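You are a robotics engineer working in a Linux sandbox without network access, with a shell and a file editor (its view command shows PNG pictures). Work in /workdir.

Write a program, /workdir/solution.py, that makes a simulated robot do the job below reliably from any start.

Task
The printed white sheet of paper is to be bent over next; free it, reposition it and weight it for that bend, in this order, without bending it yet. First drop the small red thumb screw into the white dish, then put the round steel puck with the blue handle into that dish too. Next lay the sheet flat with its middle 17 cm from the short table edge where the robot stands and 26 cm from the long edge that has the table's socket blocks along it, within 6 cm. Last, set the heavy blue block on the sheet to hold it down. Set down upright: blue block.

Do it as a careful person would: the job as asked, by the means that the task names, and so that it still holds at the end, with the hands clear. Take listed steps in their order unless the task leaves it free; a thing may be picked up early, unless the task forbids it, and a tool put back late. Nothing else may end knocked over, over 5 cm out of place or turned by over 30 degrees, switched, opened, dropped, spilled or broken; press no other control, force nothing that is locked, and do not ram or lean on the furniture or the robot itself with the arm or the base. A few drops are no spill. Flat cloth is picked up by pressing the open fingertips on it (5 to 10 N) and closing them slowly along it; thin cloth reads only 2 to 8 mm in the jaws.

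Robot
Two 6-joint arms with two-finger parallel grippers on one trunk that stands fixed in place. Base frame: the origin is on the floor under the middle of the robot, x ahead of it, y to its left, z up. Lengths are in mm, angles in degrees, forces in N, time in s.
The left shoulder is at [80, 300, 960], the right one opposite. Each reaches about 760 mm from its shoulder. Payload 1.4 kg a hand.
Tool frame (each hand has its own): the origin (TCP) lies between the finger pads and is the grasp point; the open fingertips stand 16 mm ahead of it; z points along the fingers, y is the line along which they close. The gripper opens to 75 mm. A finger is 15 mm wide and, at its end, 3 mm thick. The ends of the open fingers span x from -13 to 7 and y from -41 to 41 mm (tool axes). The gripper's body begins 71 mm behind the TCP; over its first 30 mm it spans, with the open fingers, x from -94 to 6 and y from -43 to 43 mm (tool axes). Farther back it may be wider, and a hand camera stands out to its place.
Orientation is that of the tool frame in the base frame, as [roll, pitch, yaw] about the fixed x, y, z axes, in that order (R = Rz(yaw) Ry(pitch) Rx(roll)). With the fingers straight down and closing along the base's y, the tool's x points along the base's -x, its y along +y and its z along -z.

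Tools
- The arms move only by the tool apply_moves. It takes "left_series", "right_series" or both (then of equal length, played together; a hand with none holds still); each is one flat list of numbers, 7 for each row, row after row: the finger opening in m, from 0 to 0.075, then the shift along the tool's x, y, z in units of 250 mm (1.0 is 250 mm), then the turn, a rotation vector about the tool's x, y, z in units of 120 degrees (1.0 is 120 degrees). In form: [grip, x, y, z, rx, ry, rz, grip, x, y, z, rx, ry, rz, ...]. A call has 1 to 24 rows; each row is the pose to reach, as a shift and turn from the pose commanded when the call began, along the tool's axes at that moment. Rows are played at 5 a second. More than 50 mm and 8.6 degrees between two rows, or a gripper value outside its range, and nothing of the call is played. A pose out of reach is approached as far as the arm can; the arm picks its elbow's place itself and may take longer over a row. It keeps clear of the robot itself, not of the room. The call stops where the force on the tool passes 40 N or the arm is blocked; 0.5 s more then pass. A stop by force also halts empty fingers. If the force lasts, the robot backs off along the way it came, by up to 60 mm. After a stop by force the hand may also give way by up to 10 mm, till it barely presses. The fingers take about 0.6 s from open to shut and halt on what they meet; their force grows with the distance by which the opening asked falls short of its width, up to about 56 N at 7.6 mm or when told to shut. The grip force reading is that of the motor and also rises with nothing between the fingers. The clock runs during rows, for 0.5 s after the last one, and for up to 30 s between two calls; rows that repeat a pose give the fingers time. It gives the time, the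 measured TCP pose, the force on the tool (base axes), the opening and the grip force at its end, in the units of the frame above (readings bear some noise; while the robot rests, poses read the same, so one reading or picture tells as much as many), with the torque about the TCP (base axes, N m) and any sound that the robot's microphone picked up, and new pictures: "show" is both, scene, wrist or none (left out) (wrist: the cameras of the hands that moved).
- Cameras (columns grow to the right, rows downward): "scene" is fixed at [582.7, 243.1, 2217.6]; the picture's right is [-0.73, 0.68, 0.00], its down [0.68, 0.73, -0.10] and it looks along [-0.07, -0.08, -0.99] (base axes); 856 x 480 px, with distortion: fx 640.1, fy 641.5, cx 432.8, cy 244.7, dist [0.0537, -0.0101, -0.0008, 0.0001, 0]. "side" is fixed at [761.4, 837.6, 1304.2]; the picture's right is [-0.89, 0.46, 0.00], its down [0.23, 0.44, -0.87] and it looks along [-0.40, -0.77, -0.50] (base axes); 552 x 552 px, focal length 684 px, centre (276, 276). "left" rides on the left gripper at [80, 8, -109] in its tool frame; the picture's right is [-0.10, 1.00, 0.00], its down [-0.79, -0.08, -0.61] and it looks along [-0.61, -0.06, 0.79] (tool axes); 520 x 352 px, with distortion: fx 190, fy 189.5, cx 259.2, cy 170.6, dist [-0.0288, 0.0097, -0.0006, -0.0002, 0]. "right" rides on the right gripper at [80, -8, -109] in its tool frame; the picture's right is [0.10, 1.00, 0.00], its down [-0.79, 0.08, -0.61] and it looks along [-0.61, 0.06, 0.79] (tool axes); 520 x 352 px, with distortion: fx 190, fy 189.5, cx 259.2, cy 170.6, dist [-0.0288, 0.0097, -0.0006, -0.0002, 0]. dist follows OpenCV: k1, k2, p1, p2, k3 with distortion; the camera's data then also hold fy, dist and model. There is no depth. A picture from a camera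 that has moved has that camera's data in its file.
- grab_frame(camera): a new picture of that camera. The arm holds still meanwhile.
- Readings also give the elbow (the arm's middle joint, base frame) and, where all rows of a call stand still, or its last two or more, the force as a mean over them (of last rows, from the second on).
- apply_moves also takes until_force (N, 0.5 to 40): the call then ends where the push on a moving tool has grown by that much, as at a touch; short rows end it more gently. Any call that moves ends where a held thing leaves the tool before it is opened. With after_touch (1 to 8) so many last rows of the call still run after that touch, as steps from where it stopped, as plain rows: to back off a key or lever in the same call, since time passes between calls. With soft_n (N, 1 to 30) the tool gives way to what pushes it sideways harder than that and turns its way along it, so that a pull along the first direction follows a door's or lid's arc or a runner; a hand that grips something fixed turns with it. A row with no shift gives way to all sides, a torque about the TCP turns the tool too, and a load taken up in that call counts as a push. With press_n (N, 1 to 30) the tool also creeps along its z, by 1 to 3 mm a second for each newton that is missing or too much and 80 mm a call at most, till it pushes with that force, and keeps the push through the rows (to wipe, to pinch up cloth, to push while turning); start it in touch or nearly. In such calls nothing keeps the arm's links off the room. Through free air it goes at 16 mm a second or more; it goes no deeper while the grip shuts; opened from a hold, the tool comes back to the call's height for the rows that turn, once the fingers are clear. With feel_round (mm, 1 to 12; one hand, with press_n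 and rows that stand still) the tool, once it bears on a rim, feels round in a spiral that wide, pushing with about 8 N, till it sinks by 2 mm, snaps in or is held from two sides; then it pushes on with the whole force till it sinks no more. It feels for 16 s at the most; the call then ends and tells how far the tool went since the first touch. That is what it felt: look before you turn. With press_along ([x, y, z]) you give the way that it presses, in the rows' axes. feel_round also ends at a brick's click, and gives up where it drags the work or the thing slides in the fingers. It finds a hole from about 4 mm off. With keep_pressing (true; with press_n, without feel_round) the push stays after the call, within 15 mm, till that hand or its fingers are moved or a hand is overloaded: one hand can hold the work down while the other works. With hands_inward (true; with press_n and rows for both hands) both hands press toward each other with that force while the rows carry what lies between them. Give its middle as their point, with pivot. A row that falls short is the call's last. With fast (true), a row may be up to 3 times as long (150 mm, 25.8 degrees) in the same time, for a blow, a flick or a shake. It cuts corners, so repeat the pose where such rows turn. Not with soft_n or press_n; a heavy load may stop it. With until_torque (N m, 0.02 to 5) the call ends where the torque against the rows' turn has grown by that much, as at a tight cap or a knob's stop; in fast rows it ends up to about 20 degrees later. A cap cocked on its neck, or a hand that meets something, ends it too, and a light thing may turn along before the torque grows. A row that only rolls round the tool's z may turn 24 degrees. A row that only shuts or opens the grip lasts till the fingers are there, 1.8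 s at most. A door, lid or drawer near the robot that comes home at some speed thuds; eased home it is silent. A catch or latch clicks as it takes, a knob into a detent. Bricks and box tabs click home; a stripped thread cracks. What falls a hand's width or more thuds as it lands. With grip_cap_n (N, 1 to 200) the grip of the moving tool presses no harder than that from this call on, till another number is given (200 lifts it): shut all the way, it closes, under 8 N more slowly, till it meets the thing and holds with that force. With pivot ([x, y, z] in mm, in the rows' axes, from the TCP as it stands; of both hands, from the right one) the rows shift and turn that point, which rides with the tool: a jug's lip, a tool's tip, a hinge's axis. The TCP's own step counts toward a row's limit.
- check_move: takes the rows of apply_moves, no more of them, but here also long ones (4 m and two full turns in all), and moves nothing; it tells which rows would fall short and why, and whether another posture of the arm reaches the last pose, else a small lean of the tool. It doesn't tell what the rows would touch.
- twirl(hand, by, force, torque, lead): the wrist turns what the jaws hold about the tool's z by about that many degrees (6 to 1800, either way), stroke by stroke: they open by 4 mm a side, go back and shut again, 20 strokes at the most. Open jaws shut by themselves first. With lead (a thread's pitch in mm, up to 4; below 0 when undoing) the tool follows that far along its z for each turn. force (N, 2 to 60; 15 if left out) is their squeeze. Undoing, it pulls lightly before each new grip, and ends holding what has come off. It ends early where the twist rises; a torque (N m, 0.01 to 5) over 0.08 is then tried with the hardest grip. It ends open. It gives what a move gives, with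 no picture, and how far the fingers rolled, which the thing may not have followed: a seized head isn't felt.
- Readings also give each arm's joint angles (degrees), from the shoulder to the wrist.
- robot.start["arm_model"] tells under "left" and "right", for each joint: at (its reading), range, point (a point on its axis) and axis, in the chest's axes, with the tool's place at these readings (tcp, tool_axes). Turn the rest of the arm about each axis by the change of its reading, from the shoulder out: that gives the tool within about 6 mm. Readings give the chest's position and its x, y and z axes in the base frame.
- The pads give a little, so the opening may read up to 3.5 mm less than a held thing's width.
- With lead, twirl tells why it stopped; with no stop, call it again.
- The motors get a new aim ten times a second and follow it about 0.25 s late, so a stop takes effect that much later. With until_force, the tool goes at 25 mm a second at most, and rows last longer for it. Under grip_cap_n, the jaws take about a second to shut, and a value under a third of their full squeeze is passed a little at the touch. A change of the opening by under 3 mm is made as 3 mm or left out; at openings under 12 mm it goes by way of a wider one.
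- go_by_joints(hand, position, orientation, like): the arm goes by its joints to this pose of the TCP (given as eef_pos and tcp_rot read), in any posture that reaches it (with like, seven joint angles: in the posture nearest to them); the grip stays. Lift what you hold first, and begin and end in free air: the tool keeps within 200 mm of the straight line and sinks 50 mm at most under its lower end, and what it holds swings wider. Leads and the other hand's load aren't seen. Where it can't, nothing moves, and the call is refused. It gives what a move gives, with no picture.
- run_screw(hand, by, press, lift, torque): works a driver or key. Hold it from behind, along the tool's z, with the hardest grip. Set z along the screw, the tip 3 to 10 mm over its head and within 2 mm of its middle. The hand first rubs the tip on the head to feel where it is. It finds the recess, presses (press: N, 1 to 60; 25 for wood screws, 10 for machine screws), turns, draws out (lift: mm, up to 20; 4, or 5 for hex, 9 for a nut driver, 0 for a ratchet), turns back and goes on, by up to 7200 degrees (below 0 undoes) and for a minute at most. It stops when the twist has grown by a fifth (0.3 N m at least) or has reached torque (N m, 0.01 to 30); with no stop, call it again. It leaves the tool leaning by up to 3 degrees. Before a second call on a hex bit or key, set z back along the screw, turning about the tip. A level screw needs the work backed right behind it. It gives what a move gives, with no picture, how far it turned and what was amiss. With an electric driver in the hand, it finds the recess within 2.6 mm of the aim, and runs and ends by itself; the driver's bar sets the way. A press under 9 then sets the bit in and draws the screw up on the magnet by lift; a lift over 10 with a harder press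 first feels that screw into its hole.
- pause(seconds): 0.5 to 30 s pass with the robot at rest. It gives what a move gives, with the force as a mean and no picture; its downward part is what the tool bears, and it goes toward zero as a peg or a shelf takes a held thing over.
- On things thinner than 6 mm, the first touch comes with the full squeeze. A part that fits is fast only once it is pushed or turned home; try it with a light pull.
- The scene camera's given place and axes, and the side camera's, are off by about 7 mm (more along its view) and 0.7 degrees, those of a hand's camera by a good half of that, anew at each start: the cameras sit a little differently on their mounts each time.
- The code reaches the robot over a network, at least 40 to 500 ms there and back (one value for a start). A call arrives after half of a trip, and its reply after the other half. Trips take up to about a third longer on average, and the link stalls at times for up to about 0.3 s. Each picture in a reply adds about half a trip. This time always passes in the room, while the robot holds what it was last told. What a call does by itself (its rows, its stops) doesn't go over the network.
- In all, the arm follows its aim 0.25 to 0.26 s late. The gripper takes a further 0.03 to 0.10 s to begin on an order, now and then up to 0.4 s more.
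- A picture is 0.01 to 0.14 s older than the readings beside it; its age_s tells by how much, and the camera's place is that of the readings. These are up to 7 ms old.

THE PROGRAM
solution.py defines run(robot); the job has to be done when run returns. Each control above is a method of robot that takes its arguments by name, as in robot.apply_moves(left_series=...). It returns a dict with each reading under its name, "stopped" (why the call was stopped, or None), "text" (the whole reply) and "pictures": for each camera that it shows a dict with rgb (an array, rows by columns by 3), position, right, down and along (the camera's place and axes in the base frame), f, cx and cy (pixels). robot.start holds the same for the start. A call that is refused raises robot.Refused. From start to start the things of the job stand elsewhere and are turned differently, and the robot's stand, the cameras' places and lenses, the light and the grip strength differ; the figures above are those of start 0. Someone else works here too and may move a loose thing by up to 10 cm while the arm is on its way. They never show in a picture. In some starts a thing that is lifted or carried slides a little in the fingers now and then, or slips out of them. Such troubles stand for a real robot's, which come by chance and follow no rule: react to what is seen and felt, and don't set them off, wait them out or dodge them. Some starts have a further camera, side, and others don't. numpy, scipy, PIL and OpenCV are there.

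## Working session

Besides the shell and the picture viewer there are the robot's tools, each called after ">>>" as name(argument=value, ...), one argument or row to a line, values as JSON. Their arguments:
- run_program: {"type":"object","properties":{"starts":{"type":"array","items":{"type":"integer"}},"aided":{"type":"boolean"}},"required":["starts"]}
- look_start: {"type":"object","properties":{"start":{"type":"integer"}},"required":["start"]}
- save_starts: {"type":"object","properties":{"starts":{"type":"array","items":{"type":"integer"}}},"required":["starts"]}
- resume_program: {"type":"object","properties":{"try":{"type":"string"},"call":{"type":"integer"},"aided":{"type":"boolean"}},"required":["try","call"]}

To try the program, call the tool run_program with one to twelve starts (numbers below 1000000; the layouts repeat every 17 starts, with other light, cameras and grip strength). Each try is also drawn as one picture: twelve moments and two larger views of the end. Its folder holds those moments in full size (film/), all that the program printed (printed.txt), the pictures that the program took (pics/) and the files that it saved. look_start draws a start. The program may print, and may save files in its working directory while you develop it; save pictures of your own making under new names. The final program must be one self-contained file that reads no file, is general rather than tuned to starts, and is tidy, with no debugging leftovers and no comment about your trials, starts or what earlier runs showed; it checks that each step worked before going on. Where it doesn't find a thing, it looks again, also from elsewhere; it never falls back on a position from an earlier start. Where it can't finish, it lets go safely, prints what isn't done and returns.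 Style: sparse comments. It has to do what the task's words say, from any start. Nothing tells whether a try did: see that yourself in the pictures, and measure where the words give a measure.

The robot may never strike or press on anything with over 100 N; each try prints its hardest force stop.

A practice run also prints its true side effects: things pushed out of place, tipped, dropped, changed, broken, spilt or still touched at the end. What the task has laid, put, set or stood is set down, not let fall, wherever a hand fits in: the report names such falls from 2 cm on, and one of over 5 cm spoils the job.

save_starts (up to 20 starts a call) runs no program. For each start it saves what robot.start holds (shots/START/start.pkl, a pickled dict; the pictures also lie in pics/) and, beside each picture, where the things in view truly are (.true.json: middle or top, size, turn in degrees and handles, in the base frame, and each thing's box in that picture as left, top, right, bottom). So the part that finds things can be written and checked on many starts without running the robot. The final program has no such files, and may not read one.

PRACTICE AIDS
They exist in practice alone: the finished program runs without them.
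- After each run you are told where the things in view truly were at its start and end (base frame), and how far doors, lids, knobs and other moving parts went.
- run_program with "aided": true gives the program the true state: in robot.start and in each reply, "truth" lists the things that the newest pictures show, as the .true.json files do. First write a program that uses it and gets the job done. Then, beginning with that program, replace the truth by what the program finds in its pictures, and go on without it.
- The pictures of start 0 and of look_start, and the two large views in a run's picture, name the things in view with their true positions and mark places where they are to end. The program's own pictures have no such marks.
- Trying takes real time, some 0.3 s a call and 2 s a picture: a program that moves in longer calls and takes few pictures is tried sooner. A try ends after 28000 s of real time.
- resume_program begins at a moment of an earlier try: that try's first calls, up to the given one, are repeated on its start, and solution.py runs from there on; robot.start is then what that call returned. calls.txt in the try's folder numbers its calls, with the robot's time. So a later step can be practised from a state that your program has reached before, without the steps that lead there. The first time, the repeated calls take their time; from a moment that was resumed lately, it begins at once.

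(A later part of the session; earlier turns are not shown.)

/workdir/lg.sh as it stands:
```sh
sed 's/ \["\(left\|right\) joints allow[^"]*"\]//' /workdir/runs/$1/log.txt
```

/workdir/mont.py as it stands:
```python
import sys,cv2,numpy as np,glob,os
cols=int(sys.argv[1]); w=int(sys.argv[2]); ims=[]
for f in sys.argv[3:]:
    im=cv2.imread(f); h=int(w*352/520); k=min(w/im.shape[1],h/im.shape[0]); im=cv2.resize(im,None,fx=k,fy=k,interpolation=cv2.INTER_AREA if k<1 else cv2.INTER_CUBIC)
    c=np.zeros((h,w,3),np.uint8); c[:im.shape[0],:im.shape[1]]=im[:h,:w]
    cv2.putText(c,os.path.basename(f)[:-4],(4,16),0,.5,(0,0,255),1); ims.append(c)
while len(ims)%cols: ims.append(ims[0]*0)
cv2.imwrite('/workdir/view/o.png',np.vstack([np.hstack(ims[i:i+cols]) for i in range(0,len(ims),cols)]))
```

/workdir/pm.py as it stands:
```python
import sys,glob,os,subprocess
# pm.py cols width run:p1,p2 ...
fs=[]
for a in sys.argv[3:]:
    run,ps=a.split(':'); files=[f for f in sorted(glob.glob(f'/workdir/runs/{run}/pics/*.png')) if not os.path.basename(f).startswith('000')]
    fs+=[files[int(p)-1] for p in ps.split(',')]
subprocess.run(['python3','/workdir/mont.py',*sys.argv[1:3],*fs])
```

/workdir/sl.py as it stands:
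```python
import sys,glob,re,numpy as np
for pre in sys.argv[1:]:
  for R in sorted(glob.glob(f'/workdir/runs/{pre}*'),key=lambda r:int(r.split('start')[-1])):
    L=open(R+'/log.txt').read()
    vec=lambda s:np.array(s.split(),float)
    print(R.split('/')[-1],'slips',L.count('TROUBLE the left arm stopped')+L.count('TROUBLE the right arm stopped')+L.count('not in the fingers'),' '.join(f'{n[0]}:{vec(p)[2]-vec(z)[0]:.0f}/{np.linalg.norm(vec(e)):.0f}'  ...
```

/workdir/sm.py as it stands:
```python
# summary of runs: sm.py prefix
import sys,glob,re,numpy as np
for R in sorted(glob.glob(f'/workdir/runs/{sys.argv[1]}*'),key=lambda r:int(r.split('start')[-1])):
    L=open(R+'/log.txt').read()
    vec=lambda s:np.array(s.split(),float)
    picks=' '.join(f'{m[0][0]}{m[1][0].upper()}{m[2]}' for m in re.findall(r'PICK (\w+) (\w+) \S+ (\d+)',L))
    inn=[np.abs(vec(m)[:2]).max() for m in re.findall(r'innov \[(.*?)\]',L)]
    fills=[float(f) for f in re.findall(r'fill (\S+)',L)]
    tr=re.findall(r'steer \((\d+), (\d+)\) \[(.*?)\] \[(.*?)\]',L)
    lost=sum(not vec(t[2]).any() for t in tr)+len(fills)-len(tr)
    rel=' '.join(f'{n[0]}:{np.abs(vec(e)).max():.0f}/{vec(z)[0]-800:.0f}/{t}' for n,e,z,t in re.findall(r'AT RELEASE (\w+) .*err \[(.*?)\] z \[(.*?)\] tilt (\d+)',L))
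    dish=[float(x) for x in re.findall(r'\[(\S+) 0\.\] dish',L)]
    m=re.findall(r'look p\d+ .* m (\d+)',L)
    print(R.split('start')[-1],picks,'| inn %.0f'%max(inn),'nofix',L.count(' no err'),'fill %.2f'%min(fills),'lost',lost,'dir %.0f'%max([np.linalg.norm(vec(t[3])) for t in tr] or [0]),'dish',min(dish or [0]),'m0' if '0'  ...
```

>>> run_program(
  starts=[34,35,36,37,38,39,40,41,42,43,44,45],
  aided=true,
)

```text
start 34: the program ran to its end; ended at 236 s after 143 calls; force stops 0; side effects: none; picture: runs/017_start34/film.png
truly, at the start (base frame, mm): thumb screw middle [463.0, 78.0, 814.0], turned 105.0 degrees; porcelain dish middle [439.0, 344.0, 826.0], turned 111.0 degrees; polishing puck middle [645.0, 142.0, 825.0], turned -9.0 degrees; data sheet middle [550.0, 50.0, 800.0], its own corners [[478.0, -117.0, 800.0], [684.0, -73.0, 800.0], [622.0, 217.0, 800.0], [416.0, 173.0, 800.0]], 100% lying open; riser block middle [635.0, 388.0, 827.0], turned -130.0 degrees
truly, at the end (base frame, mm): thumb screw middle [455.0, 346.0, 818.0], turned 140.0 degrees; porcelain dish middle [439.0, 344.0, 826.0], turned 111.0 degrees; polishing puck middle [426.0, 342.0, 834.0], turned 22.0 degrees; data sheet middle [553.0, -138.0, 800.0], its own corners [[482.0, -306.0, 800.0], [687.0, -261.0, 800.0], [623.0, 29.0, 800.0], [418.0, -16.0, 800.0]], 100% lying open; riser block middle [550.0, -137.0, 828.0], turned 108.0 degrees
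truly, parts that move: first detector console power switch turns from -7 (shut) to 7 (open) degrees: -7 at the start, -7 to -7 on the way, -7 at the end; first detector console store button slides from 0 (shut) to 3 (open) mm: -0 at the start, -0 to -0 on the way, -0 at the end; first detector console clear button slides from 0 (shut) to 3 (open) mm: -0 at the start, -0 to -0 on the way, -0 at the end; first detector console lamp knob turns from 0 (shut) to 220 (open) degrees: 0 at the start, 0 to 0 on the way, 0 at the end; first detector console bias knob turns from 0 (shut) to 165 (open) degrees: 0 at the start, 0 to 0 on the way, 0 at the end; first detector console sensor knob turns from 0 (shut) to 165 (open) degrees: 0 at the start, 0 to 0 on the way, 0 at the end
The job is done.

start 35: the program ran to its end; ended at 247 s after 143 calls; force stops 0; side effects: none; picture: runs/017_start35/film.png
truly, at the start (base frame, mm): thumb screw middle [489.0, 77.0, 814.0], turned 8.0 degrees; porcelain dish middle [430.0, 302.0, 826.0], turned -140.0 degrees; polishing puck middle [567.0, 132.0, 825.0], turned -113.0 degrees; data sheet middle [550.0, 0.0, 800.0], its own corners [[478.0, -167.0, 800.0], [684.0, -123.0, 800.0], [622.0, 167.0, 801.0], [416.0, 123.0, 800.0]], 100% lying open; riser block middle [557.0, 285.0, 827.0], turned 169.0 degrees
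truly, at the end (base frame, mm): thumb screw middle [445.0, 302.0, 818.0], turned 46.0 degrees; porcelain dish middle [428.0, 302.0, 826.0], turned -141.0 degrees; polishing puck middle [415.0, 303.0, 834.0], turned -90.0 degrees; data sheet middle [553.0, -189.0, 800.0], its own corners [[484.0, -357.0, 800.0], [688.0, -311.0, 800.0], [622.0, -21.0, 800.0], [417.0, -68.0, 800.0]], 100% lying open; riser block middle [555.0, -187.0, 828.0], turned 102.0 degrees
truly, parts that move: first detector console power switch turns from -7 (shut) to 7 (open) degrees: -7 at the start, -7 to -7 on the way, -7 at the end; first detector console store button slides from 0 (shut) to 3 (open) mm: -0 at the start, -0 to -0 on the way, -0 at the end; first detector console clear button slides from 0 (shut) to 3 (open) mm: -0 at the start, -0 to -0 on the way, -0 at the end; first detector console lamp knob turns from 0 (shut) to 220 (open) degrees: 0 at the start, 0 to 0 on the way, 0 at the end; first detector console bias knob turns from 0 (shut) to 165 (open) degrees: 0 at the start, 0 to 0 on the way, 0 at the end; first detector console sensor knob turns from 0 (shut) to 165 (open) degrees: 0 at the start, 0 to 0 on the way, 0 at the end
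The job is done.

start 36: the program ran to its end; ended at 220 s after 139 calls; force stops 0; side effects: none; picture: runs/017_start36/film.png
truly, at the start (base frame, mm): thumb screw middle [619.0, 55.0, 814.0], turned -113.0 degrees; porcelain dish middle [434.0, 310.0, 826.0], turned -83.0 degrees; polishing puck middle [548.0, -17.0, 825.0], turned 107.0 degrees; data sheet middle [550.0, 0.0, 800.0], its own corners [[478.0, -167.0, 800.0], [684.0, -123.0, 800.0], [622.0, 167.0, 800.0], [416.0, 123.0, 800.0]], 100% lying open; riser block middle [627.0, 351.0, 827.0], turned 159.0 degrees
truly, at the end (base frame, mm): thumb screw middle [457.0, 311.0, 818.0], turned -101.0 degrees; porcelain dish middle [441.0, 309.0, 826.0], turned -83.0 degrees; polishing puck middle [428.0, 309.0, 836.0], turned 145.0 degrees; data sheet middle [543.0, -187.0, 800.0], its own corners [[478.0, -356.0, 800.0], [681.0, -305.0, 800.0], [609.0, -17.0, 800.0], [405.0, -68.0, 800.0]], 100% lying open; riser block middle [543.0, -183.0, 828.0], turned 102.0 degrees
truly, parts that move: first detector console power switch turns from -7 (shut) to 7 (open) degrees: -7 at the start, -7 to -7 on the way, -7 at the end; first detector console store button slides from 0 (shut) to 3 (open) mm: -0 at the start, -0 to -0 on the way, -0 at the end; first detector console lamp knob turns from 0 (shut) to 220 (open) degrees: 0 at the start, 0 to 0 on the way, 0 at the end; first detector console clear button slides from 0 (shut) to 3 (open) mm: -0 at the start, -0 to -0 on the way, -0 at the end; first detector console bias knob turns from 0 (shut) to 165 (open) degrees: 0 at the start, 0 to 0 on the way, 0 at the end; first detector console sensor knob turns from 0 (shut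) to 165 (open) degrees: 0 at the start, 0 to 0 on the way, 0 at the end
The job is done.

start 37: the program ran to its end; ended at 283 s after 157 calls; force stops 0; side effects: none; picture: runs/017_start37/film.png
truly, at the start (base frame, mm): thumb screw middle [527.0, 130.0, 814.0], turned -163.0 degrees; porcelain dish middle [425.0, 219.0, 826.0], turned -86.0 degrees; polishing puck middle [492.0, -61.0, 825.0], turned 49.0 degrees; data sheet middle [550.0, 0.0, 800.0], its own corners [[478.0, -167.0, 800.0], [684.0, -123.0, 800.0], [622.0, 167.0, 801.0], [416.0, 123.0, 800.0]], 100% lying open; riser block middle [581.0, 303.0, 827.0], turned 166.0 degrees
truly, at the end (base frame, mm): thumb screw middle [443.0, 216.0, 818.0], turned -156.0 degrees; porcelain dish middle [426.0, 219.0, 826.0], turned -86.0 degrees; polishing puck middle [414.0, 221.0, 836.0], turned 74.0 degrees; data sheet middle [558.0, -193.0, 800.0], its own corners [[484.0, -360.0, 800.0], [690.0, -319.0, 800.0], [632.0, -27.0, 800.0], [426.0, -68.0, 800.0]], 100% lying open; riser block middle [555.0, -192.0, 827.0], turned 101.0 degrees
truly, parts that move: first detector console clear button slides from 0 (shut) to 3 (open) mm: -0 at the start, -0 to -0 on the way, -0 at the end; first detector console power switch turns from -7 (shut) to 7 (open) degrees: -7 at the start, -7 to -7 on the way, -7 at the end; first detector console store button slides from 0 (shut) to 3 (open) mm: -0 at the start, -0 to -0 on the way, -0 at the end; first detector console lamp knob turns from 0 (shut) to 220 (open) degrees: 0 at the start, 0 to 0 on the way, 0 at the end
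Trouble: the right arm stopped: stopped in row 2 (right hand): the held thing left the tool; the commanded pose is now the measured one
The job is done.

start 38: the program ran to its end; ended at 258 s after 149 calls; force stops 0; side effects: none; picture: runs/017_start38/film.png
truly, at the start (base frame, mm): thumb screw middle [476.0, -46.0, 814.0], turned 128.0 degrees; porcelain dish middle [463.0, 220.0, 826.0], turned -177.0 degrees; polishing puck middle [534.0, 51.0, 825.0], turned 4.0 degrees; data sheet middle [550.0, -50.0, 800.0], its own corners [[478.0, -217.0, 800.0], [684.0, -173.0, 800.0], [622.0, 117.0, 801.0], [416.0, 73.0, 800.0]], 100% lying open; riser block middle [636.0, 267.0, 827.0], turned 124.0 degrees
truly, at the end (base frame, mm): thumb screw middle [480.0, 217.0, 818.0], turned 148.0 degrees; porcelain dish middle [464.0, 220.0, 826.0], turned -178.0 degrees; polishing puck middle [451.0, 223.0, 836.0], turned 22.0 degrees; data sheet middle [548.0, -238.0, 800.0], its own corners [[476.0, -405.0, 800.0], [682.0, -362.0, 800.0], [620.0, -71.0, 800.0], [415.0, -115.0, 800.0]], 100% lying open; riser block middle [547.0, -236.0, 828.0], turned 96.0 degrees
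truly, parts that move: first detector console store button slides from 0 (shut) to 3 (open) mm: -0 at the start, -0 to -0 on the way, -0 at the end; first detector console power switch turns from -7 (shut) to 7 (open) degrees: -7 at the start, -7 to -7 on the way, -7 at the end; first detector console clear button slides from 0 (shut) to 3 (open) mm: -0 at the start, -0 to -0 on the way, -0 at the end; first detector console lamp knob turns from 0 (shut) to 220 (open) degrees: 0 at the start, 0 to 0 on the way, 0 at the end; first detector console bias knob turns from 0 (shut) to 165 (open) degrees: 0 at the start, 0 to 0 on the way, 0 at the end; first detector console sensor knob turns from 0 (shut) to 165 (open) degrees: 0 at the start, 0 to 0 on the way, 0 at the end
The job is done.

start 39: the program ran to its end; ended at 312 s after 172 calls; force stops 0; side effects: none; picture: runs/017_start39/film.png
truly, at the start (base frame, mm): thumb screw middle [596.0, 94.0, 814.0], turned 32.0 degrees; porcelain dish middle [493.0, 258.0, 826.0], turned 92.0 degrees; polishing puck middle [686.0, -95.0, 825.0], turned 73.0 degrees; data sheet middle [600.0, 0.0, 800.0], its own corners [[528.0, -167.0, 800.0], [734.0, -123.0, 800.0], [672.0, 167.0, 801.0], [466.0, 123.0, 800.0]], 100% lying open; riser block middle [713.0, 319.0, 827.0], turned 163.0 degrees
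truly, at the end (base frame, mm): thumb screw middle [511.0, 256.0, 818.0], turned 55.0 degrees; porcelain dish middle [494.0, 258.0, 826.0], turned 93.0 degrees; polishing puck middle [481.0, 260.0, 836.0], turned 115.0 degrees; data sheet middle [612.0, -191.0, 800.0], its own corners [[523.0, -350.0, 800.0], [732.0, -327.0, 800.0], [700.0, -32.0, 800.0], [491.0, -55.0, 800.0]], 100% lying open; first detector table top top [1185.0, 30.0, 800.0], turned 0.0 degrees; riser block middle [609.0, -186.0, 828.0], turned 101.0 degrees
truly, parts that move: first detector console power switch turns from -7 (shut) to 7 (open) degrees: -7 at the start, -7 to -7 on the way, -7 at the end; first detector console store button slides from 0 (shut) to 3 (open) mm: -0 at the start, -0 to -0 on the way, -0 at the end; first detector console lamp knob turns from 0 (shut) to 220 (open) degrees: 0 at the start, 0 to 0 on the way, 0 at the end; first detector console clear button slides from 0 (shut) to 3 (open) mm: -0 at the start, -0 to -0 on the way, -0 at the end; first detector console bias knob turns from 0 (shut) to 165 (open) degrees: 0 at the start, 0 to 0 on the way, 0 at the end; first detector console sensor knob turns from 0 (shut) to 165 (open) degrees: 0 at the start, 0 to 0 on the way, 0 at the end
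The job is done.

start 40: the program ran to its end; ended at 241 s after 138 calls; force stops 0; side effects: none; picture: runs/017_start40/film.png
truly, at the start (base frame, mm): thumb screw middle [532.0, 105.0, 814.0], turned 48.0 degrees; porcelain dish middle [436.0, 301.0, 826.0], turned -172.0 degrees; polishing puck middle [467.0, -42.0, 825.0], turned -129.0 degrees; data sheet middle [550.0, -50.0, 800.0], its own corners [[478.0, -217.0, 800.0], [684.0, -173.0, 800.0], [622.0, 117.0, 801.0], [416.0, 73.0, 800.0]], 100% lying open; riser block middle [629.0, 291.0, 827.0], turned -19.0 degrees
truly, at the end (base frame, mm): thumb screw middle [453.0, 302.0, 818.0], turned 71.0 degrees; porcelain dish middle [436.0, 301.0, 826.0], turned -171.0 degrees; polishing puck middle [423.0, 301.0, 836.0], turned -90.0 degrees; data sheet middle [554.0, -237.0, 800.0], its own corners [[468.0, -397.0, 800.0], [677.0, -372.0, 800.0], [641.0, -77.0, 800.0], [432.0, -103.0, 800.0]], 100% lying open; riser block middle [550.0, -236.0, 828.0], turned -84.0 degrees
truly, parts that move: first detector console power switch turns from -7 (shut) to 7 (open) degrees: -7 at the start, -7 to -7 on the way, -7 at the end; first detector console store button slides from 0 (shut) to 3 (open) mm: -0 at the start, -0 to -0 on the way, -0 at the end; first detector console lamp knob turns from 0 (shut) to 220 (open) degrees: 0 at the start, 0 to 0 on the way, 0 at the end; first detector console clear button slides from 0 (shut) to 3 (open) mm: -0 at the start, -0 to -0 on the way, -0 at the end; first detector console bias knob turns from 0 (shut) to 165 (open) degrees: 0 at the start, 0 to 0 on the way, 0 at the end; first detector console sensor knob turns from 0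 (shut) to 165 (open) degrees: 0 at the start, 0 to 0 on the way, 0 at the end
Trouble: the left arm stopped: stopped in row 19 (left hand): the held thing left the tool; the commanded pose is now the measured one
Trouble: the block has moved
The job is done.

start 41: the program ran to its end; ended at 274 s after 147 calls; force stops 0; side effects: none; picture: runs/017_start41/film.png
truly, at the start (base frame, mm): thumb screw middle [509.0, -15.0, 814.0], turned 173.0 degrees; porcelain dish middle [487.0, 299.0, 826.0], turned -64.0 degrees; polishing puck middle [481.0, -97.0, 825.0], turned 92.0 degrees; data sheet middle [550.0, -50.0, 800.0], its own corners [[478.0, -217.0, 800.0], [684.0, -173.0, 800.0], [622.0, 117.0, 800.0], [416.0, 73.0, 800.0]], 100% lying open; riser block middle [668.0, 151.0, 827.0], turned -97.0 degrees
truly, at the end (base frame, mm): thumb screw middle [504.0, 300.0, 818.0], turned -165.0 degrees; porcelain dish middle [487.0, 299.0, 826.0], turned -64.0 degrees; polishing puck middle [474.0, 298.0, 836.0], turned 140.0 degrees; data sheet middle [555.0, -240.0, 800.0], its own corners [[485.0, -408.0, 800.0], [690.0, -363.0, 800.0], [626.0, -73.0, 800.0], [421.0, -118.0, 800.0]], 100% lying open; riser block middle [556.0, -237.0, 828.0], turned -173.0 degrees
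truly, parts that move: first detector console power switch turns from -7 (shut) to 7 (open) degrees: -7 at the start, -7 to -7 on the way, -7 at the end; first detector console store button slides from 0 (shut) to 3 (open) mm: -0 at the start, -0 to -0 on the way, -0 at the end; first detector console clear button slides from 0 (shut) to 3 (open) mm: -0 at the start, -0 to -0 on the way, -0 at the end; first detector console bias knob turns from 0 (shut) to 165 (open) degrees: 0 at the start, 0 to 0 on the way, 0 at the end; first detector console sensor knob turns from 0 (shut) to 165 (open) degrees: 0 at the start, 0 to 0 on the way, 0 at the end; first detector console lamp knob turns from 0 (shut) to 220 (open) degrees: 0 at the start, 0 to 0 on the way, 0 at the end
The job is done.

start 42: the program ran to its end; ended at 289 s after 134 calls; force stops 0; side effects: none; picture: runs/017_start42/film.png
truly, at the start (base frame, mm): thumb screw middle [523.0, -36.0, 814.0], turned 7.0 degrees; porcelain dish middle [457.0, 314.0, 826.0], turned -59.0 degrees; polishing puck middle [646.0, 76.0, 825.0], turned -61.0 degrees; data sheet middle [550.0, 0.0, 800.0], its own corners [[478.0, -167.0, 800.0], [684.0, -123.0, 800.0], [622.0, 167.0, 800.0], [416.0, 123.0, 800.0]], 100% lying open; riser block middle [619.0, 357.0, 827.0], turned -151.0 degrees
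truly, at the end (base frame, mm): thumb screw middle [479.0, 316.0, 818.0], turned 44.0 degrees; porcelain dish middle [462.0, 314.0, 826.0], turned -60.0 degrees; polishing puck middle [449.0, 314.0, 836.0], turned -39.0 degrees; data sheet middle [557.0, -196.0, 800.0], its own corners [[485.0, -363.0, 800.0], [690.0, -320.0, 800.0], [629.0, -29.0, 800.0], [423.0, -73.0, 800.0]], 100% lying open; riser block middle [555.0, -196.0, 828.0], turned 102.0 degrees
truly, parts that move: first detector console store button slides from 0 (shut) to 3 (open) mm: -0 at the start, -0 to -0 on the way, -0 at the end; first detector console power switch turns from -7 (shut) to 7 (open) degrees: -7 at the start, -7 to -7 on the way, -7 at the end; first detector console clear button slides from 0 (shut) to 3 (open) mm: -0 at the start, -0 to -0 on the way, -0 at the end; first detector console bias knob turns from 0 (shut) to 165 (open) degrees: 0 at the start, 0 to 0 on the way, 0 at the end; first detector console lamp knob turns from 0 (shut) to 220 (open) degrees: 0 at the start, 0 to 0 on the way, 0 at the end; first detector console sensor knob turns from 0 (shut) to 165 (open) degrees: 0 at the start, 0 to 0 on the way, 0 at the end
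The job is done.

start 43: the program ran to its end; ended at 272 s after 159 calls; force stops 0; side effects: none; picture: runs/017_start43/film.png
truly, at the start (base frame, mm): thumb screw middle [637.0, 146.0, 814.0], turned -50.0 degrees; porcelain dish middle [484.0, 266.0, 826.0], turned -43.0 degrees; polishing puck middle [579.0, -29.0, 825.0], turned -46.0 degrees; data sheet middle [600.0, 0.0, 800.0], its own corners [[528.0, -167.0, 800.0], [734.0, -123.0, 800.0], [672.0, 167.0, 800.0], [466.0, 123.0, 800.0]], 100% lying open; riser block middle [625.0, 308.0, 827.0], turned 131.0 degrees
truly, at the end (base frame, mm): thumb screw middle [511.0, 252.0, 818.0], turned -48.0 degrees; porcelain dish middle [497.0, 262.0, 826.0], turned -51.0 degrees; polishing puck middle [483.0, 272.0, 835.0], turned -11.0 degrees; data sheet middle [601.0, -195.0, 800.0], its own corners [[530.0, -362.0, 800.0], [736.0, -318.0, 800.0], [673.0, -27.0, 800.0], [467.0, -72.0, 800.0]], 100% lying open; riser block middle [598.0, -194.0, 828.0], turned 11.0 degrees
truly, parts that move: first detector console power switch turns from -7 (shut) to 7 (open) degrees: -7 at the start, -7 to -7 on the way, -7 at the end; first detector console store button slides from 0 (shut) to 3 (open) mm: -0 at the start, -0 to -0 on the way, -0 at the end; first detector console lamp knob turns from 0 (shut) to 220 (open) degrees: 0 at the start, 0 to 0 on the way, 0 at the end; first detector console clear button slides from 0 (shut) to 3 (open) mm: -0 at the start, -0 to -0 on the way, -0 at the end; first detector console bias knob turns from 0 (shut) to 165 (open) degrees: 0 at the start, 0 to 0 on the way, 0 at the end; first detector console sensor knob turns from 0 (shut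) to 165 (open) degrees: 0 at the start, 0 to 0 on the way, 0 at the end
Trouble: the screw is not in the fingers
Trouble: the block has moved
Trouble: the left arm stopped: stopped in row 1 (left hand): the held thing left the tool; the commanded pose is now the measured one
The job is done.

start 44: the program ran to its end; ended at 401 s after 221 calls; force stops 0; side effects: none; picture: runs/017_start44/film.png
truly, at the start (base frame, mm): thumb screw middle [479.0, -109.0, 814.0], turned 104.0 degrees; porcelain dish middle [440.0, 204.0, 826.0], turned 78.0 degrees; polishing puck middle [642.0, -124.0, 825.0], turned 122.0 degrees; data sheet middle [550.0, -50.0, 800.0], its own corners [[478.0, -217.0, 800.0], [684.0, -173.0, 800.0], [622.0, 117.0, 800.0], [416.0, 73.0, 800.0]], 100% lying open; riser block middle [601.0, 199.0, 827.0], turned 76.0 degrees
truly, at the end (base frame, mm): thumb screw middle [457.0, 201.0, 825.0], turned 141.0 degrees; porcelain dish middle [435.0, 203.0, 826.0], turned 82.0 degrees; polishing puck middle [429.0, 205.0, 829.0], turned 179.0 degrees; data sheet middle [551.0, -237.0, 800.0], its own corners [[475.0, -402.0, 800.0], [682.0, -363.0, 800.0], [627.0, -71.0, 800.0], [421.0, -110.0, 800.0]], 100% lying open; riser block middle [552.0, -233.0, 828.0], turned 6.0 degrees
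truly, parts that move: first detector console clear button slides from 0 (shut) to 3 (open) mm: -0 at the start, -0 to -0 on the way, -0 at the end; first detector console store button slides from 0 (shut) to 3 (open) mm: -0 at the start, -0 to -0 on the way, -0 at the end; first detector console power switch turns from -7 (shut) to 7 (open) degrees: -7 at the start, -7 to -7 on the way, -7 at the end; first detector console bias knob turns from 0 (shut) to 165 (open) degrees: 0 at the start, 0 to 0 on the way, 0 at the end; first detector console sensor knob turns from 0 (shut) to 165 (open) degrees: 0 at the start, 0 to 0 on the way, 0 at the end; first detector console lamp knob turns from 0 (shut) to 220 (open) degrees: 0 at the start, 0 to 0 on the way, 0 at the end
The job is done.

start 45: the program ran to its end; ended at 298 s after 175 calls; force stops 0; side effects: none; picture: runs/017_start45/film.png
truly, at the start (base frame, mm): thumb screw middle [532.0, -21.0, 814.0], turned 150.0 degrees; porcelain dish middle [567.0, 338.0, 826.0], turned -175.0 degrees; polishing puck middle [576.0, -131.0, 825.0], turned 28.0 degrees; data sheet middle [600.0, 0.0, 800.0], its own corners [[528.0, -167.0, 800.0], [734.0, -123.0, 800.0], [672.0, 167.0, 800.0], [466.0, 123.0, 800.0]], 100% lying open; riser block middle [669.0, 287.0, 827.0], turned -95.0 degrees
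truly, at the end (base frame, mm): thumb screw middle [582.0, 342.0, 818.0], turned -161.0 degrees; porcelain dish middle [566.0, 338.0, 826.0], turned -175.0 degrees; polishing puck middle [553.0, 337.0, 836.0], turned 81.0 degrees; data sheet middle [600.0, -191.0, 800.0], its own corners [[532.0, -360.0, 800.0], [736.0, -312.0, 800.0], [668.0, -23.0, 800.0], [463.0, -71.0, 800.0]], 100% lying open; riser block middle [598.0, -193.0, 828.0], turned -170.0 degrees
truly, parts that move: first detector console power switch turns from -7 (shut) to 7 (open) degrees: -7 at the start, -7 to -7 on the way, -7 at the end; first detector console store button slides from 0 (shut) to 3 (open) mm: -0 at the start, -0 to -0 on the way, -0 at the end; first detector console clear button slides from 0 (shut) to 3 (open) mm: -0 at the start, -0 to -0 on the way, -0 at the end; first detector console bias knob turns from 0 (shut) to 165 (open) degrees: 0 at the start, 0 to 0 on the way, 0 at the end; first detector console sensor knob turns from 0 (shut) to 165 (open) degrees: 0 at the start, 0 to 0 on the way, 0 at the end; first detector console lamp knob turns from 0 (shut) to 220 (open) degrees: 0 at the start, 0 to 0 on the way, 0 at the end
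The job is done.
```

```bash
cd /workdir && python3 sm.py 017; python3 sl.py 017; for s in 40 43; do ./lg.sh 017_start$s | grep -B5 -A1 TROUBLE | cut -c1-200; done; ./lg.sh 017_start44 | grep "PICK\|RELEASE\|screw\|puck\|SCENE" | cut -c1-160
```

```text
34 sL24 pL42 bL42 bR26 | inn 3 nofix 0 fill 0.73 lost 0 dir 3 dish 74.7  | s:2/4/0 p:2/13/1 b:5/0/2 b:4/0/2
35 sL24 pL24 bL24 bR24 | inn 3 nofix 0 fill 0.80 lost 0 dir 2 dish 42.6  | s:7/8/1 p:1/13/1 b:2/0/0 b:1/0/0
36 sL36 pL30 bL28 bR24 | inn 4 nofix 0 fill 0.76 lost 0 dir 2 dish 74.3  | s:3/4/1 p:2/12/1 b:5/0/4 b:2/0/5
37 sL24 pL26 bL24 bR24 bR24 | inn 3 nofix 0 fill 0.76 lost 0 dir 2 dish 48.4  | s:4/4/0 p:5/10/1 b:3/0/2 b:25/0/0 b:2/0/0
38 sL26 pL26 bL54 bR24 | inn 5 nofix 0 fill 0.75 lost 0 dir 2 dish 44.1  | s:2/4/0 p:2/11/0 b:7/0/1 b:2/0/0
39 sL30 pR50 pL26 bL54 bR24 | inn 7 nofix 0 fill 0.79 lost 0 dir 4 dish 64.7  | s:2/4/1 p:6/0/2 p:3/11/0 b:6/0/1 b:3/0/0
40 sL24 pL24 bL28 bR24 bR32 | inn 3 nofix 0 fill 0.29 lost 0 dir inf dish 66.3  | s:1/4/0 p:2/11/0 b:33/0/0 b:4/0/3
41 sL24 pL28 bL40 bR24 | inn 5 nofix 0 fill 0.66 lost 0 dir 4 dish 69.9  | s:2/4/0 p:3/14/0 b:3/0/1 b:2/0/1
42 sL28 pL42 bL26 bR24 | inn 4 nofix 0 fill 0.80 lost 0 dir 2 dish 80.1  | s:3/4/0 p:2/11/1 b:6/0/1 b:2/0/1
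43 sL36 sL36 pL42 bL32 bL24 bR26 | inn 12 nofix 0 fill 0.01 lost 0 dir inf dish 75.0  | s:8/0/0 s:3/4/1 p:5/30/3 b:20/0/0 b:2/0/0
44 sL34 pR34 pL24 sL38 sL24 bL28 bR24 | inn 3 nofix 0 fill 0.00 lost 0 dir 2 dish 45.1  | s:2/4/0 p:6/0/3 p:1/13/1 s:3/1/1 s:2/12/1 b:4/0/0 b:3/0/1
45 sL24 pR26 pL24 bL30 bR32 | inn 9 nofix 0 fill 0.72 lost 1 dir 2 dish 61.2  | s:3/4/1 p:3/0/0 p:3/15/1 b:14/0/1 b:4/0/2
017_start34 slips 0 s:-1/2 p:2/2 b:-2/7 b:-2/5
017_start35 slips 0 s:-1/7 p:-2/1 b:2/2 b:-0/1
017_start36 slips 0 s:-1/3 p:-1/2 b:15/5 b:6/2
017_start37 slips 1 s:-1/4 p:23/7 b:5/4 b:89/32 b:-2/2
017_start38 slips 0 s:-0/2 p:-1/2 b:-2/10 b:-1/2
017_start39 slips 0 s:-1/2 p:1/6 p:-3/3 b:-0/8 b:-2/4
017_start40 slips 1 s:-2/1 p:-4/3 b:87/33 b:6/4
017_start41 slips 0 s:-1/3 p:-4/4 b:-1/4 b:-1/2
017_start42 slips 0 s:-1/3 p:-2/3 b:2/6 b:7/2
017_start43 slips 2 s:0/9 s:-2/4 p:-1/6 b:64/25 b:0/2
017_start44 slips 0 s:0/2 p:-1/7 p:-0/1 s:-3/4 s:-0/3 b:-0/5 b:-2/3
017_start45 slips 0 s:-3/4 p:1/3 p:-4/3 b:-1/15 b:-0/5
97 l t162 dp [36.8 -1.6 55.2] pos [633.4 292. 830.9] lag [-28.8 0.8 -52.1] 9.5 tilt 28.9 Fz -8.9 g 58.0 el 53
98 l t164 dp [-5.6 -0. 25.1] pos [628.8 291.6 840.1] lag [-27.7 0.4 -68.] 10.3 tilt 27.5 Fz -11.9 g 58.0 el 51
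99 l t165 dp [-1. 0.4 15.8] pos [627.2 292.1 847.7] lag [-28.2 0.5 -76.2] 11.1 tilt 27.5 Fz -11.7 g 58.0 el 50
100 l t166 dp [0.5 -0.1 8.2] pos [627. 292.1 853.1] lag [-28.9 0.6 -79.1] 12.0 tilt 27.5 Fz -13.2 g 58.0 el 50
101 l t171 dp [-166.7 -307. 2.8] pos [493.3 -10.2 914.] lag [2.1 2.8 -19.6] 2.3 tilt 37.7 Fz 0.4 g 0.0 el 80 stopped in row 19 (left hand): the held thing left the tool; the commanded pose is now the 
TROUBLE the left arm stopped: stopped in row 19 (left hand): the held thing left the tool; the commanded pose is now the measured one
   AT RELEASE block [500. -15.1 887.1] yaw 0 err [3. -33.1] z [800. 855.] tilt 0 -29.0
--
108 look p27 (100, 181) OK err [-2.9 -6.9 -3.1 0.7 3.8 -3.9] innov [0.5 -0.5 -1.2 -0.7 0.1 -0.3] m 5
   block [497.8 20. 822.] yaw 151 mis 1.1 err [0.8 2.] z [800. 855.] tilt 0 -29.0
   rise 92 miss [-20.5 1.5 11.7] plan 61 24 3
109 r t191 dp [20.5 39.4 -44.1] pos [481.1 -10. 879.3] lag [0.1 -6.4 14.1] 0.3 tilt 23.5 Fz -0.8 g 75.0 el 65
   p28 steer (55, 105) [-0.1 -0.5 -0.9] [inf inf inf] fill 0.29 vis 1.00 MOVED to [548.0, -4.0, 827.0]
TROUBLE the block has moved
111 r t197 dp [-202.5 -550.1 61.6] pos [291.3 -543.4 937.1] lag [4.9 5.4 -3.] 1.1 tilt 14.9 Fz -1.4 g 75.0 el 104
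   p8 steer (109, 138) [-0.9 -0.4 0.1] [0.4 -0.1 0.7] fill 0.82 vis 1.00
   rise 7 miss [-0.2 1.1 -0.1] plan -5 36 5
18 l t27 dp [5.1 0.7 -6.8] pos [633.5 145.6 830.6] lag [3.6 -0.7 2.2] 0.7 tilt 36.9 Fz 0.1 g 46.1 el 49
   rise 0 miss [3.4 0.6 -0.6] plan -5 36 5
19 l t30 dp [0. 0. 0.] pos [633.7 146.2 830.2] lag [0.1 0.5 -0.4] 0.6 tilt 36.8 Fz 0.4 g 0.0 el 49
TROUBLE the screw is not in the fingers
   AT RELEASE screw [637.5 145.9 800.] err [7.5 4.9] z [800. 828.] tilt 0
--
104 look p28 (95, 174) OK err [-15.3 -2.7 1.7 1.9 0.1 -3.8] innov [-7.8 -3.8 -2.3 -0. -0.2 -0.] m 0
   block [625.8 308.9 822.] yaw 131 mis 0.8 err [0.8 0.9] z [800. 855.] tilt 0 131.0
   rise 92 miss [-1.6 -3.5 5.7] plan 41 32 15
105 l t180 dp [25.3 17. -46.] pos [599.8 283.3 879.7] lag [0.5 -1.6 12.7] 0.3 tilt 31.9 Fz 1.6 g 74.9 el 46
   p29 steer (66, 108) [-0.7 -2.3 -0.2] [inf inf inf] fill 0.01 vis 1.00 MOVED to [583.0, 378.0, 827.0]
TROUBLE the block has moved
107 l t184 dp [-320.5 279.4 60.4] pos [277. 563.2 933.8] lag [0.5 0.9 -3.2] 0.6 tilt 15.7 Fz -1.7 g 74.9 el 97
--
124 l t212 dp [-0.6 0.6 10.8] pos [582.3 375.8 849.6] lag [-23.7 -5.2 -59.3] 9.2 tilt 23.7 Fz -11.3 g 49.9 el 53
125 l t217 dp [-68.4 -375.7 5.4] pos [517.7 18.2 865.5] lag [-22.8 14.8 -48.9] 8.8 tilt 24.7 Fz -10.6 g 49.9 el 55
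126 l t218 dp [-1.1 -5.9 0.] pos [518.1 14.1 866.2] lag [-21.3 16.7 -48.3] 8.8 tilt 24.7 Fz -11.2 g 49.9 el 53
127 l t219 dp [-3.2 -3.4 -7.2] pos [531. 1.3 876.8] lag [-5. 7.3 -30.8] 3.9 tilt 29.2 Fz -3.7 g 50.2 el 53
128 l t220 dp [-16. 9.6 -39.8] pos [535.6 -0.6 890.4] lag [15.7 -4.3 22.5] 3.2 tilt 31.2 Fz 0.4 g 0.0 el 52 stopped in row 1 (left hand): the held thing left the tool; the commanded pose is now the me
TROUBLE the left arm stopped: stopped in row 1 (left hand): the held thing left the tool; the commanded pose is now the measured one
   AT RELEASE block [541.6 -4.3 864.1] yaw 0 err [19.6 -16.3] z [800. 855.] tilt 0 53.0
9 SCENE p4 364
   screw [479.8 -108.7 805.5] mis 0.4 err [0.8 0.3] z [800. 828.] tilt 0
   puck [642.6 -124. 830.5] mis 0.4 err [0.6 -0.] z [800. 850.] tilt 0
PICK screw left -44.24916600205658 34 2.6999999999999997
   screw [480.1 -108.8 805.5] mis 0.3 err [1.1 0.2] z [800. 828.] tilt 0
   AT RELEASE screw [460.6 198.2 804.4] err [0.6 -1.8] z [804. 832.] tilt 0
40 SCENE p11 364
   screw [459.9 200. 809.5] IN err [-0.1 -0.] z [804. 832.] tilt 0
   puck [642.6 -124.1 830.5] mis 0.4 err [0.6 -0.1] z [800. 850.] tilt 0
PICK puck right 16.798076045632445 34 2.6999999999999997
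   puck [643.9 -122.9 830.5] mis 0.3 err [1.9 1.1] z [800. 850.] tilt 0
   AT RELEASE puck [478.2 6.2 798.6] err [-3.8 6.2] z [800. 853.] tilt 3
68 SCENE p17 362
   screw [459.6 200.1 809.5] IN err [-0.4 0.1] z [804. 832.] tilt 0
   puck [482.5 -1.6 830.5] mis 1.3 err [-0.5 -2.6] z [800. 850.] tilt 0
PICK puck left -35.53188555316348 24 0.3
   puck [483.1 0.8 830.5] mis 0.2 err [0.1 -0.2] z [800. 850.] tilt 0
   AT RELEASE puck [433.8 204. 812.5] err [-0.2 -1.] z [813. 864.] tilt 1
96 SCENE p24 362
   screw [462.7 200.4 805.5] mis 1.6 err [2.7 0.4] z [804. 832.] tilt 0
   puck [427. 203.9 830.5] mis 1.8 err [-4. -0.1] z [801. 867.] tilt 19
PICK screw left -3.912499867215965 38 66.4853219375743
   AT RELEASE screw [476.9 -7.6 798.3] err [2.9 -2.6] z [801. 829.] tilt 1
122 SCENE p30 361
   screw [474.4 -4.8 805.5] mis 0.2 err [0.4 0.2] z [800. 828.] tilt 0
   puck [428.9 204.9 834.5] IN err [-6.1 2.9] z [789. 853.] tilt 105
PICK screw left -36.349524599818665 24 0.3
   screw [474.4 -4.1 805.5] mis 0.4 err [0.4 0.9] z [800. 828.] tilt 0
   AT RELEASE screw [458.8 198.8 811.9] err [1.8 -2.2] z [812. 840.] tilt 1
150 SCENE p37 363
   screw [455.4 201.4 809.5] IN err [-1.6 0.4] z [808. 842.] tilt 13
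   puck [427.8 204.3 834.5] IN err [-1.2 -0.7] z [804. 854.] tilt 0
167 SCENE p39 365
   screw [455.2 201.6 809.5] IN err [-1.8 0.6] z [808. 842.] tilt 13
   puck [427.9 204.5 834.5] IN err [-1.1 -0.5] z [804. 854.] tilt 0
PICK block left -14.377856020540387 28 1.728087453347871
   AT RELEASE block [468.9 -1.8 799.8] yaw 0 err [2.9 -3.8] z [800. 855.] tilt 0 54.0
194 SCENE p45 365
   screw [455.4 201.4 809.5] IN err [-1.6 0.4] z [808. 842.] tilt 13
   puck [427.9 204.5 834.5] IN err [-1.1 -0.5] z [804. 854.] tilt 0
PICK block right 53.872512953752036 24 8.372519021173764
   AT RELEASE block [554. -233. 798.2] yaw 0 err [3. -0.] z [800. 856.] tilt 1 7.0
221 SCENE p51 371
   screw [455.4 201.4 809.5] IN err [-1.6 0.4] z [808. 842.] tilt 13
   puck [427.9 204.5 834.5] IN err [-1.1 -0.5] z [804. 854.] tilt 0
```

```bash
cd /workdir && ./lg.sh 017_start44 | grep " dish " | cut -c1-160; ./lg.sh 017_start44 | grep -A14 "SCENE p24" | cut -c1-200; python3 pm.py 2 856 017_start44:24,30; cat util.py t13.py
```

```text
   [82.8 40.9] dish [440.2 203.8 851.] err [0.2 -0.2] z [800. 852.] tilt 0
   [80.5 0.] dish [441.8 202.3 851.] err [1.8 -1.7] z [800. 852.] tilt 0
   [87.3 36.8] dish [445.3 203.1 851.] err [0.3 0.1] z [800. 852.] tilt 0
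   [87.3 35.6] dish [445.3 203.1 851.] err [0.3 0.1] z [800. 852.] tilt 0
   [45.1 0.] dish [445.2 202.3 851.] err [0.2 -0.7] z [800. 852.] tilt 0
   [36.4 35.9] dish [489.3 -462.9 851.] err [44.3 -665.9] z [800. 852.] tilt 0
   [78.7 38.3] dish [436.4 203.2 851.] err [0.4 0.2] z [800. 852.] tilt 0
   [61.2 0.] dish [436.8 203.3 851.] err [0.8 0.3] z [800. 852.] tilt 0
   [75.9 37.2] dish [435.2 203.5 851.] err [0.2 0.5] z [800. 852.] tilt 0
   [76.4 36.8] dish [435.1 203.4 851.] err [0.1 0.4] z [800. 852.] tilt 0
   [76.4 35.2] dish [435.1 203.4 851.] err [0.1 0.4] z [800. 852.] tilt 0
   [76.4 37.] dish [435.1 203.4 851.] err [0.1 0.4] z [800. 852.] tilt 0
96 SCENE p24 362
   89.09691 sheet [552.3 -50.9 800.] yaw 12 err [1.3 -1.9] z 0 tilt None
   [36.4 35.9] dish [489.3 -462.9 851.] err [44.3 -665.9] z [800. 852.] tilt 0
   screw [462.7 200.4 805.5] mis 1.6 err [2.7 0.4] z [804. 832.] tilt 0
   puck [427. 203.9 830.5] mis 1.8 err [-4. -0.1] z [801. 867.] tilt 19
   block [601.4 199.2 822.] yaw 76 mis 0.6 err [0.4 0.2] z [800. 855.] tilt 0 76.0
PICK screw left -3.912499867215965 38 66.4853219375743
97 l t176 dp [123.5 -365.8 -22.] pos [400.6 196. 926.2] lag [-1.2 1.4 5.1] 0.8 tilt 37.4 Fz -0.8 g 75.0 el 122
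98 look p25 (58, 150) OK err [-1.6 -4.6 10.8 0.8 -4.9 0.9] innov [-0.9 0.1 0.5 0.2 -0.4 0.1] m 5
   rise 92 miss [12.6 8.7 -2.7] plan -4 38 67
99 l t179 dp [19.6 7.3 -47.7] pos [424. 199.1 886.1] lag [3.6 -3.1 11.8] 0.6 tilt 39.2 Fz 3.1 g 46.2 el 124
   p26 steer (56, 80) [-0.1 -0.4 0.2] [-0. 0. -0.] fill 0.00 vis 0.00
   rise 50 miss [8.4 4.3 2.5] plan -4 38 67
101 l t181 dp [15.8 3.2 -35.3] pos [435.6 202.7 846.7] lag [-0.7 -2.5 8.1] 0.2 tilt 37.3 Fz 0.6 g 46.2 el 124
   p27 steer (73, 96) [0. 0.3 -0.2] [0. -0. -0.] fill 0.00 vis 0.00
import pickle,cv2,numpy as np,json
def load(s): return pickle.load(open(f'/workdir/shots/{s}/start.pkl','rb'))
def truth(s):
    th={}
    for c in ['scene','left','right','side']:
        try: d=json.load(open(f'/workdir/shots/{s}/pics/000_{c}.true.json'))
        except: continue
        for t in d['things']: th.setdefault(t['name'],t)
    return th
def project(p,P):
    P=np.asarray(P,float)-np.asarray(p['position'])
    z=P@np.asarray(p['along']); z=np.maximum(z,1e-3)
    x=P@np.asarray(p['right'])/z; y=P@np.asarray(p['down'])/z
    k1,k2,p1,p2,k3=p.get('dist',np.zeros(5))
    r2=x*x+y*y; k=1+r2*(k1+r2*(k2+r2*k3))
    xd=x*k+2*p1*x*y+p2*(r2+2*x*x); yd=y*k+p1*(r2+2*y*y)+2*p2*x*y
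    return np.stack([p['cx']+p['f']*xd,p['cy']+p.get('fy',p['f'])*yd],-1)
def ortho(p,z=800,x0=250,x1=1000,y0=-600,y1=650,res=2):
    xs=np.arange(x1,x0,-res); ys=np.arange(y1,y0,-res)
    X,Y=np.meshgrid(xs,ys,indexing='ij')
    uv=project(p,np.stack([X,Y,np.full(X.shape,z)],-1)).astype(np.float32)
    return cv2.remap(np.ascontiguousarray(p['rgb']),uv[...,0],uv[...,1],cv2.INTER_LINEAR)
def loadpic(path):
    p=json.load(open(path.replace('.png','.json')))
    p={k:(np.array(v) if isinstance(v,list) else v) for k,v in p.items()}
    p['rgb']=cv2.imread(path)[:,:,::-1].copy()
    return p
_F={}
def fitted(s,c):
    import sys; sys.path.insert(0,'/workdir/src')
    from a_vision import View
    if not _F: _F.update(pickle.load(open('/workdir/fits.pkl','rb')))
    v=View(load(s)['pictures'][c]); v.__dict__.update(_F[s,c]); return v
def runviews(run):
    import sys,glob,os; sys.path.insert(0,'/workdir/src')
    from a_vision import View
    R=f'/workdir/runs/{run}'; files=[f for f in sorted(glob.glob(R+'/pics/*.png')) if not os.path.basename(f).startswith('000')]
    out=[]
    for d in pickle.load(open(R+'/views.pkl','rb')):
        if d['pic']>len(files): continue
        f=files[d['pic']-1] if d['pic'] else f"{R}/pics/000_{d['side']}.png"
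        assert d['side'] in f,(f,d['side'],d['pic'])
        d['file']=f; d['run']=run; out.append(d)
    return out
def asview(d):
    from a_vision import View
    v=View(loadpic(d['file'])); v.pos,v.axes,v.white,v.holes=d['pos'],d['axes'],d['white'],d['holes']; return v
NM=dict(screw='thumb screw',puck='polishing puck',block='riser block',dish='porcelain dish',sheet='data sheet')
from util import *
import sys; sys.path.insert(0,'src')
from a_vision import *
np.set_printoptions(precision=2,suppress=True,linewidth=250)
R={}
for s in range(80):
    v=fitted(s,'scene'); T=truth(s)
    for n in KINDS:
        c=np.array(T[NM[n]]['centre'][:2]); t=find_coloured(v,n,c-60,c+60)
        if t is None: print(s,n,'none',[f.misfit for f in v.found]); continue
        e=wrap(t.pos[:2]-c,25); m=[f.misfit for f in v.found]
        R.setdefault(n,[]).append([*e,t.misfit,wrap(t.yaw-T[NM[n]]['yaw'],180) if n=='block' else m[0]-1.2*m[1], t.upright and (n!='block' or disc_on_top(v,t))])
for n,a in R.items(): print(n,len(a),*np.percentile(a,[0,5,50,95,100],axis=0),sep='\n  ')
for d in runviews('008_start4')[:32]:
    if d['side']=='scene':
        v=asview(d); c=np.array(d['truth'][NM['screw']]['centre'][:2]); find_coloured(v,'screw',c-60,c+60); print(np.array([f.misfit for f in v.found]))
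```

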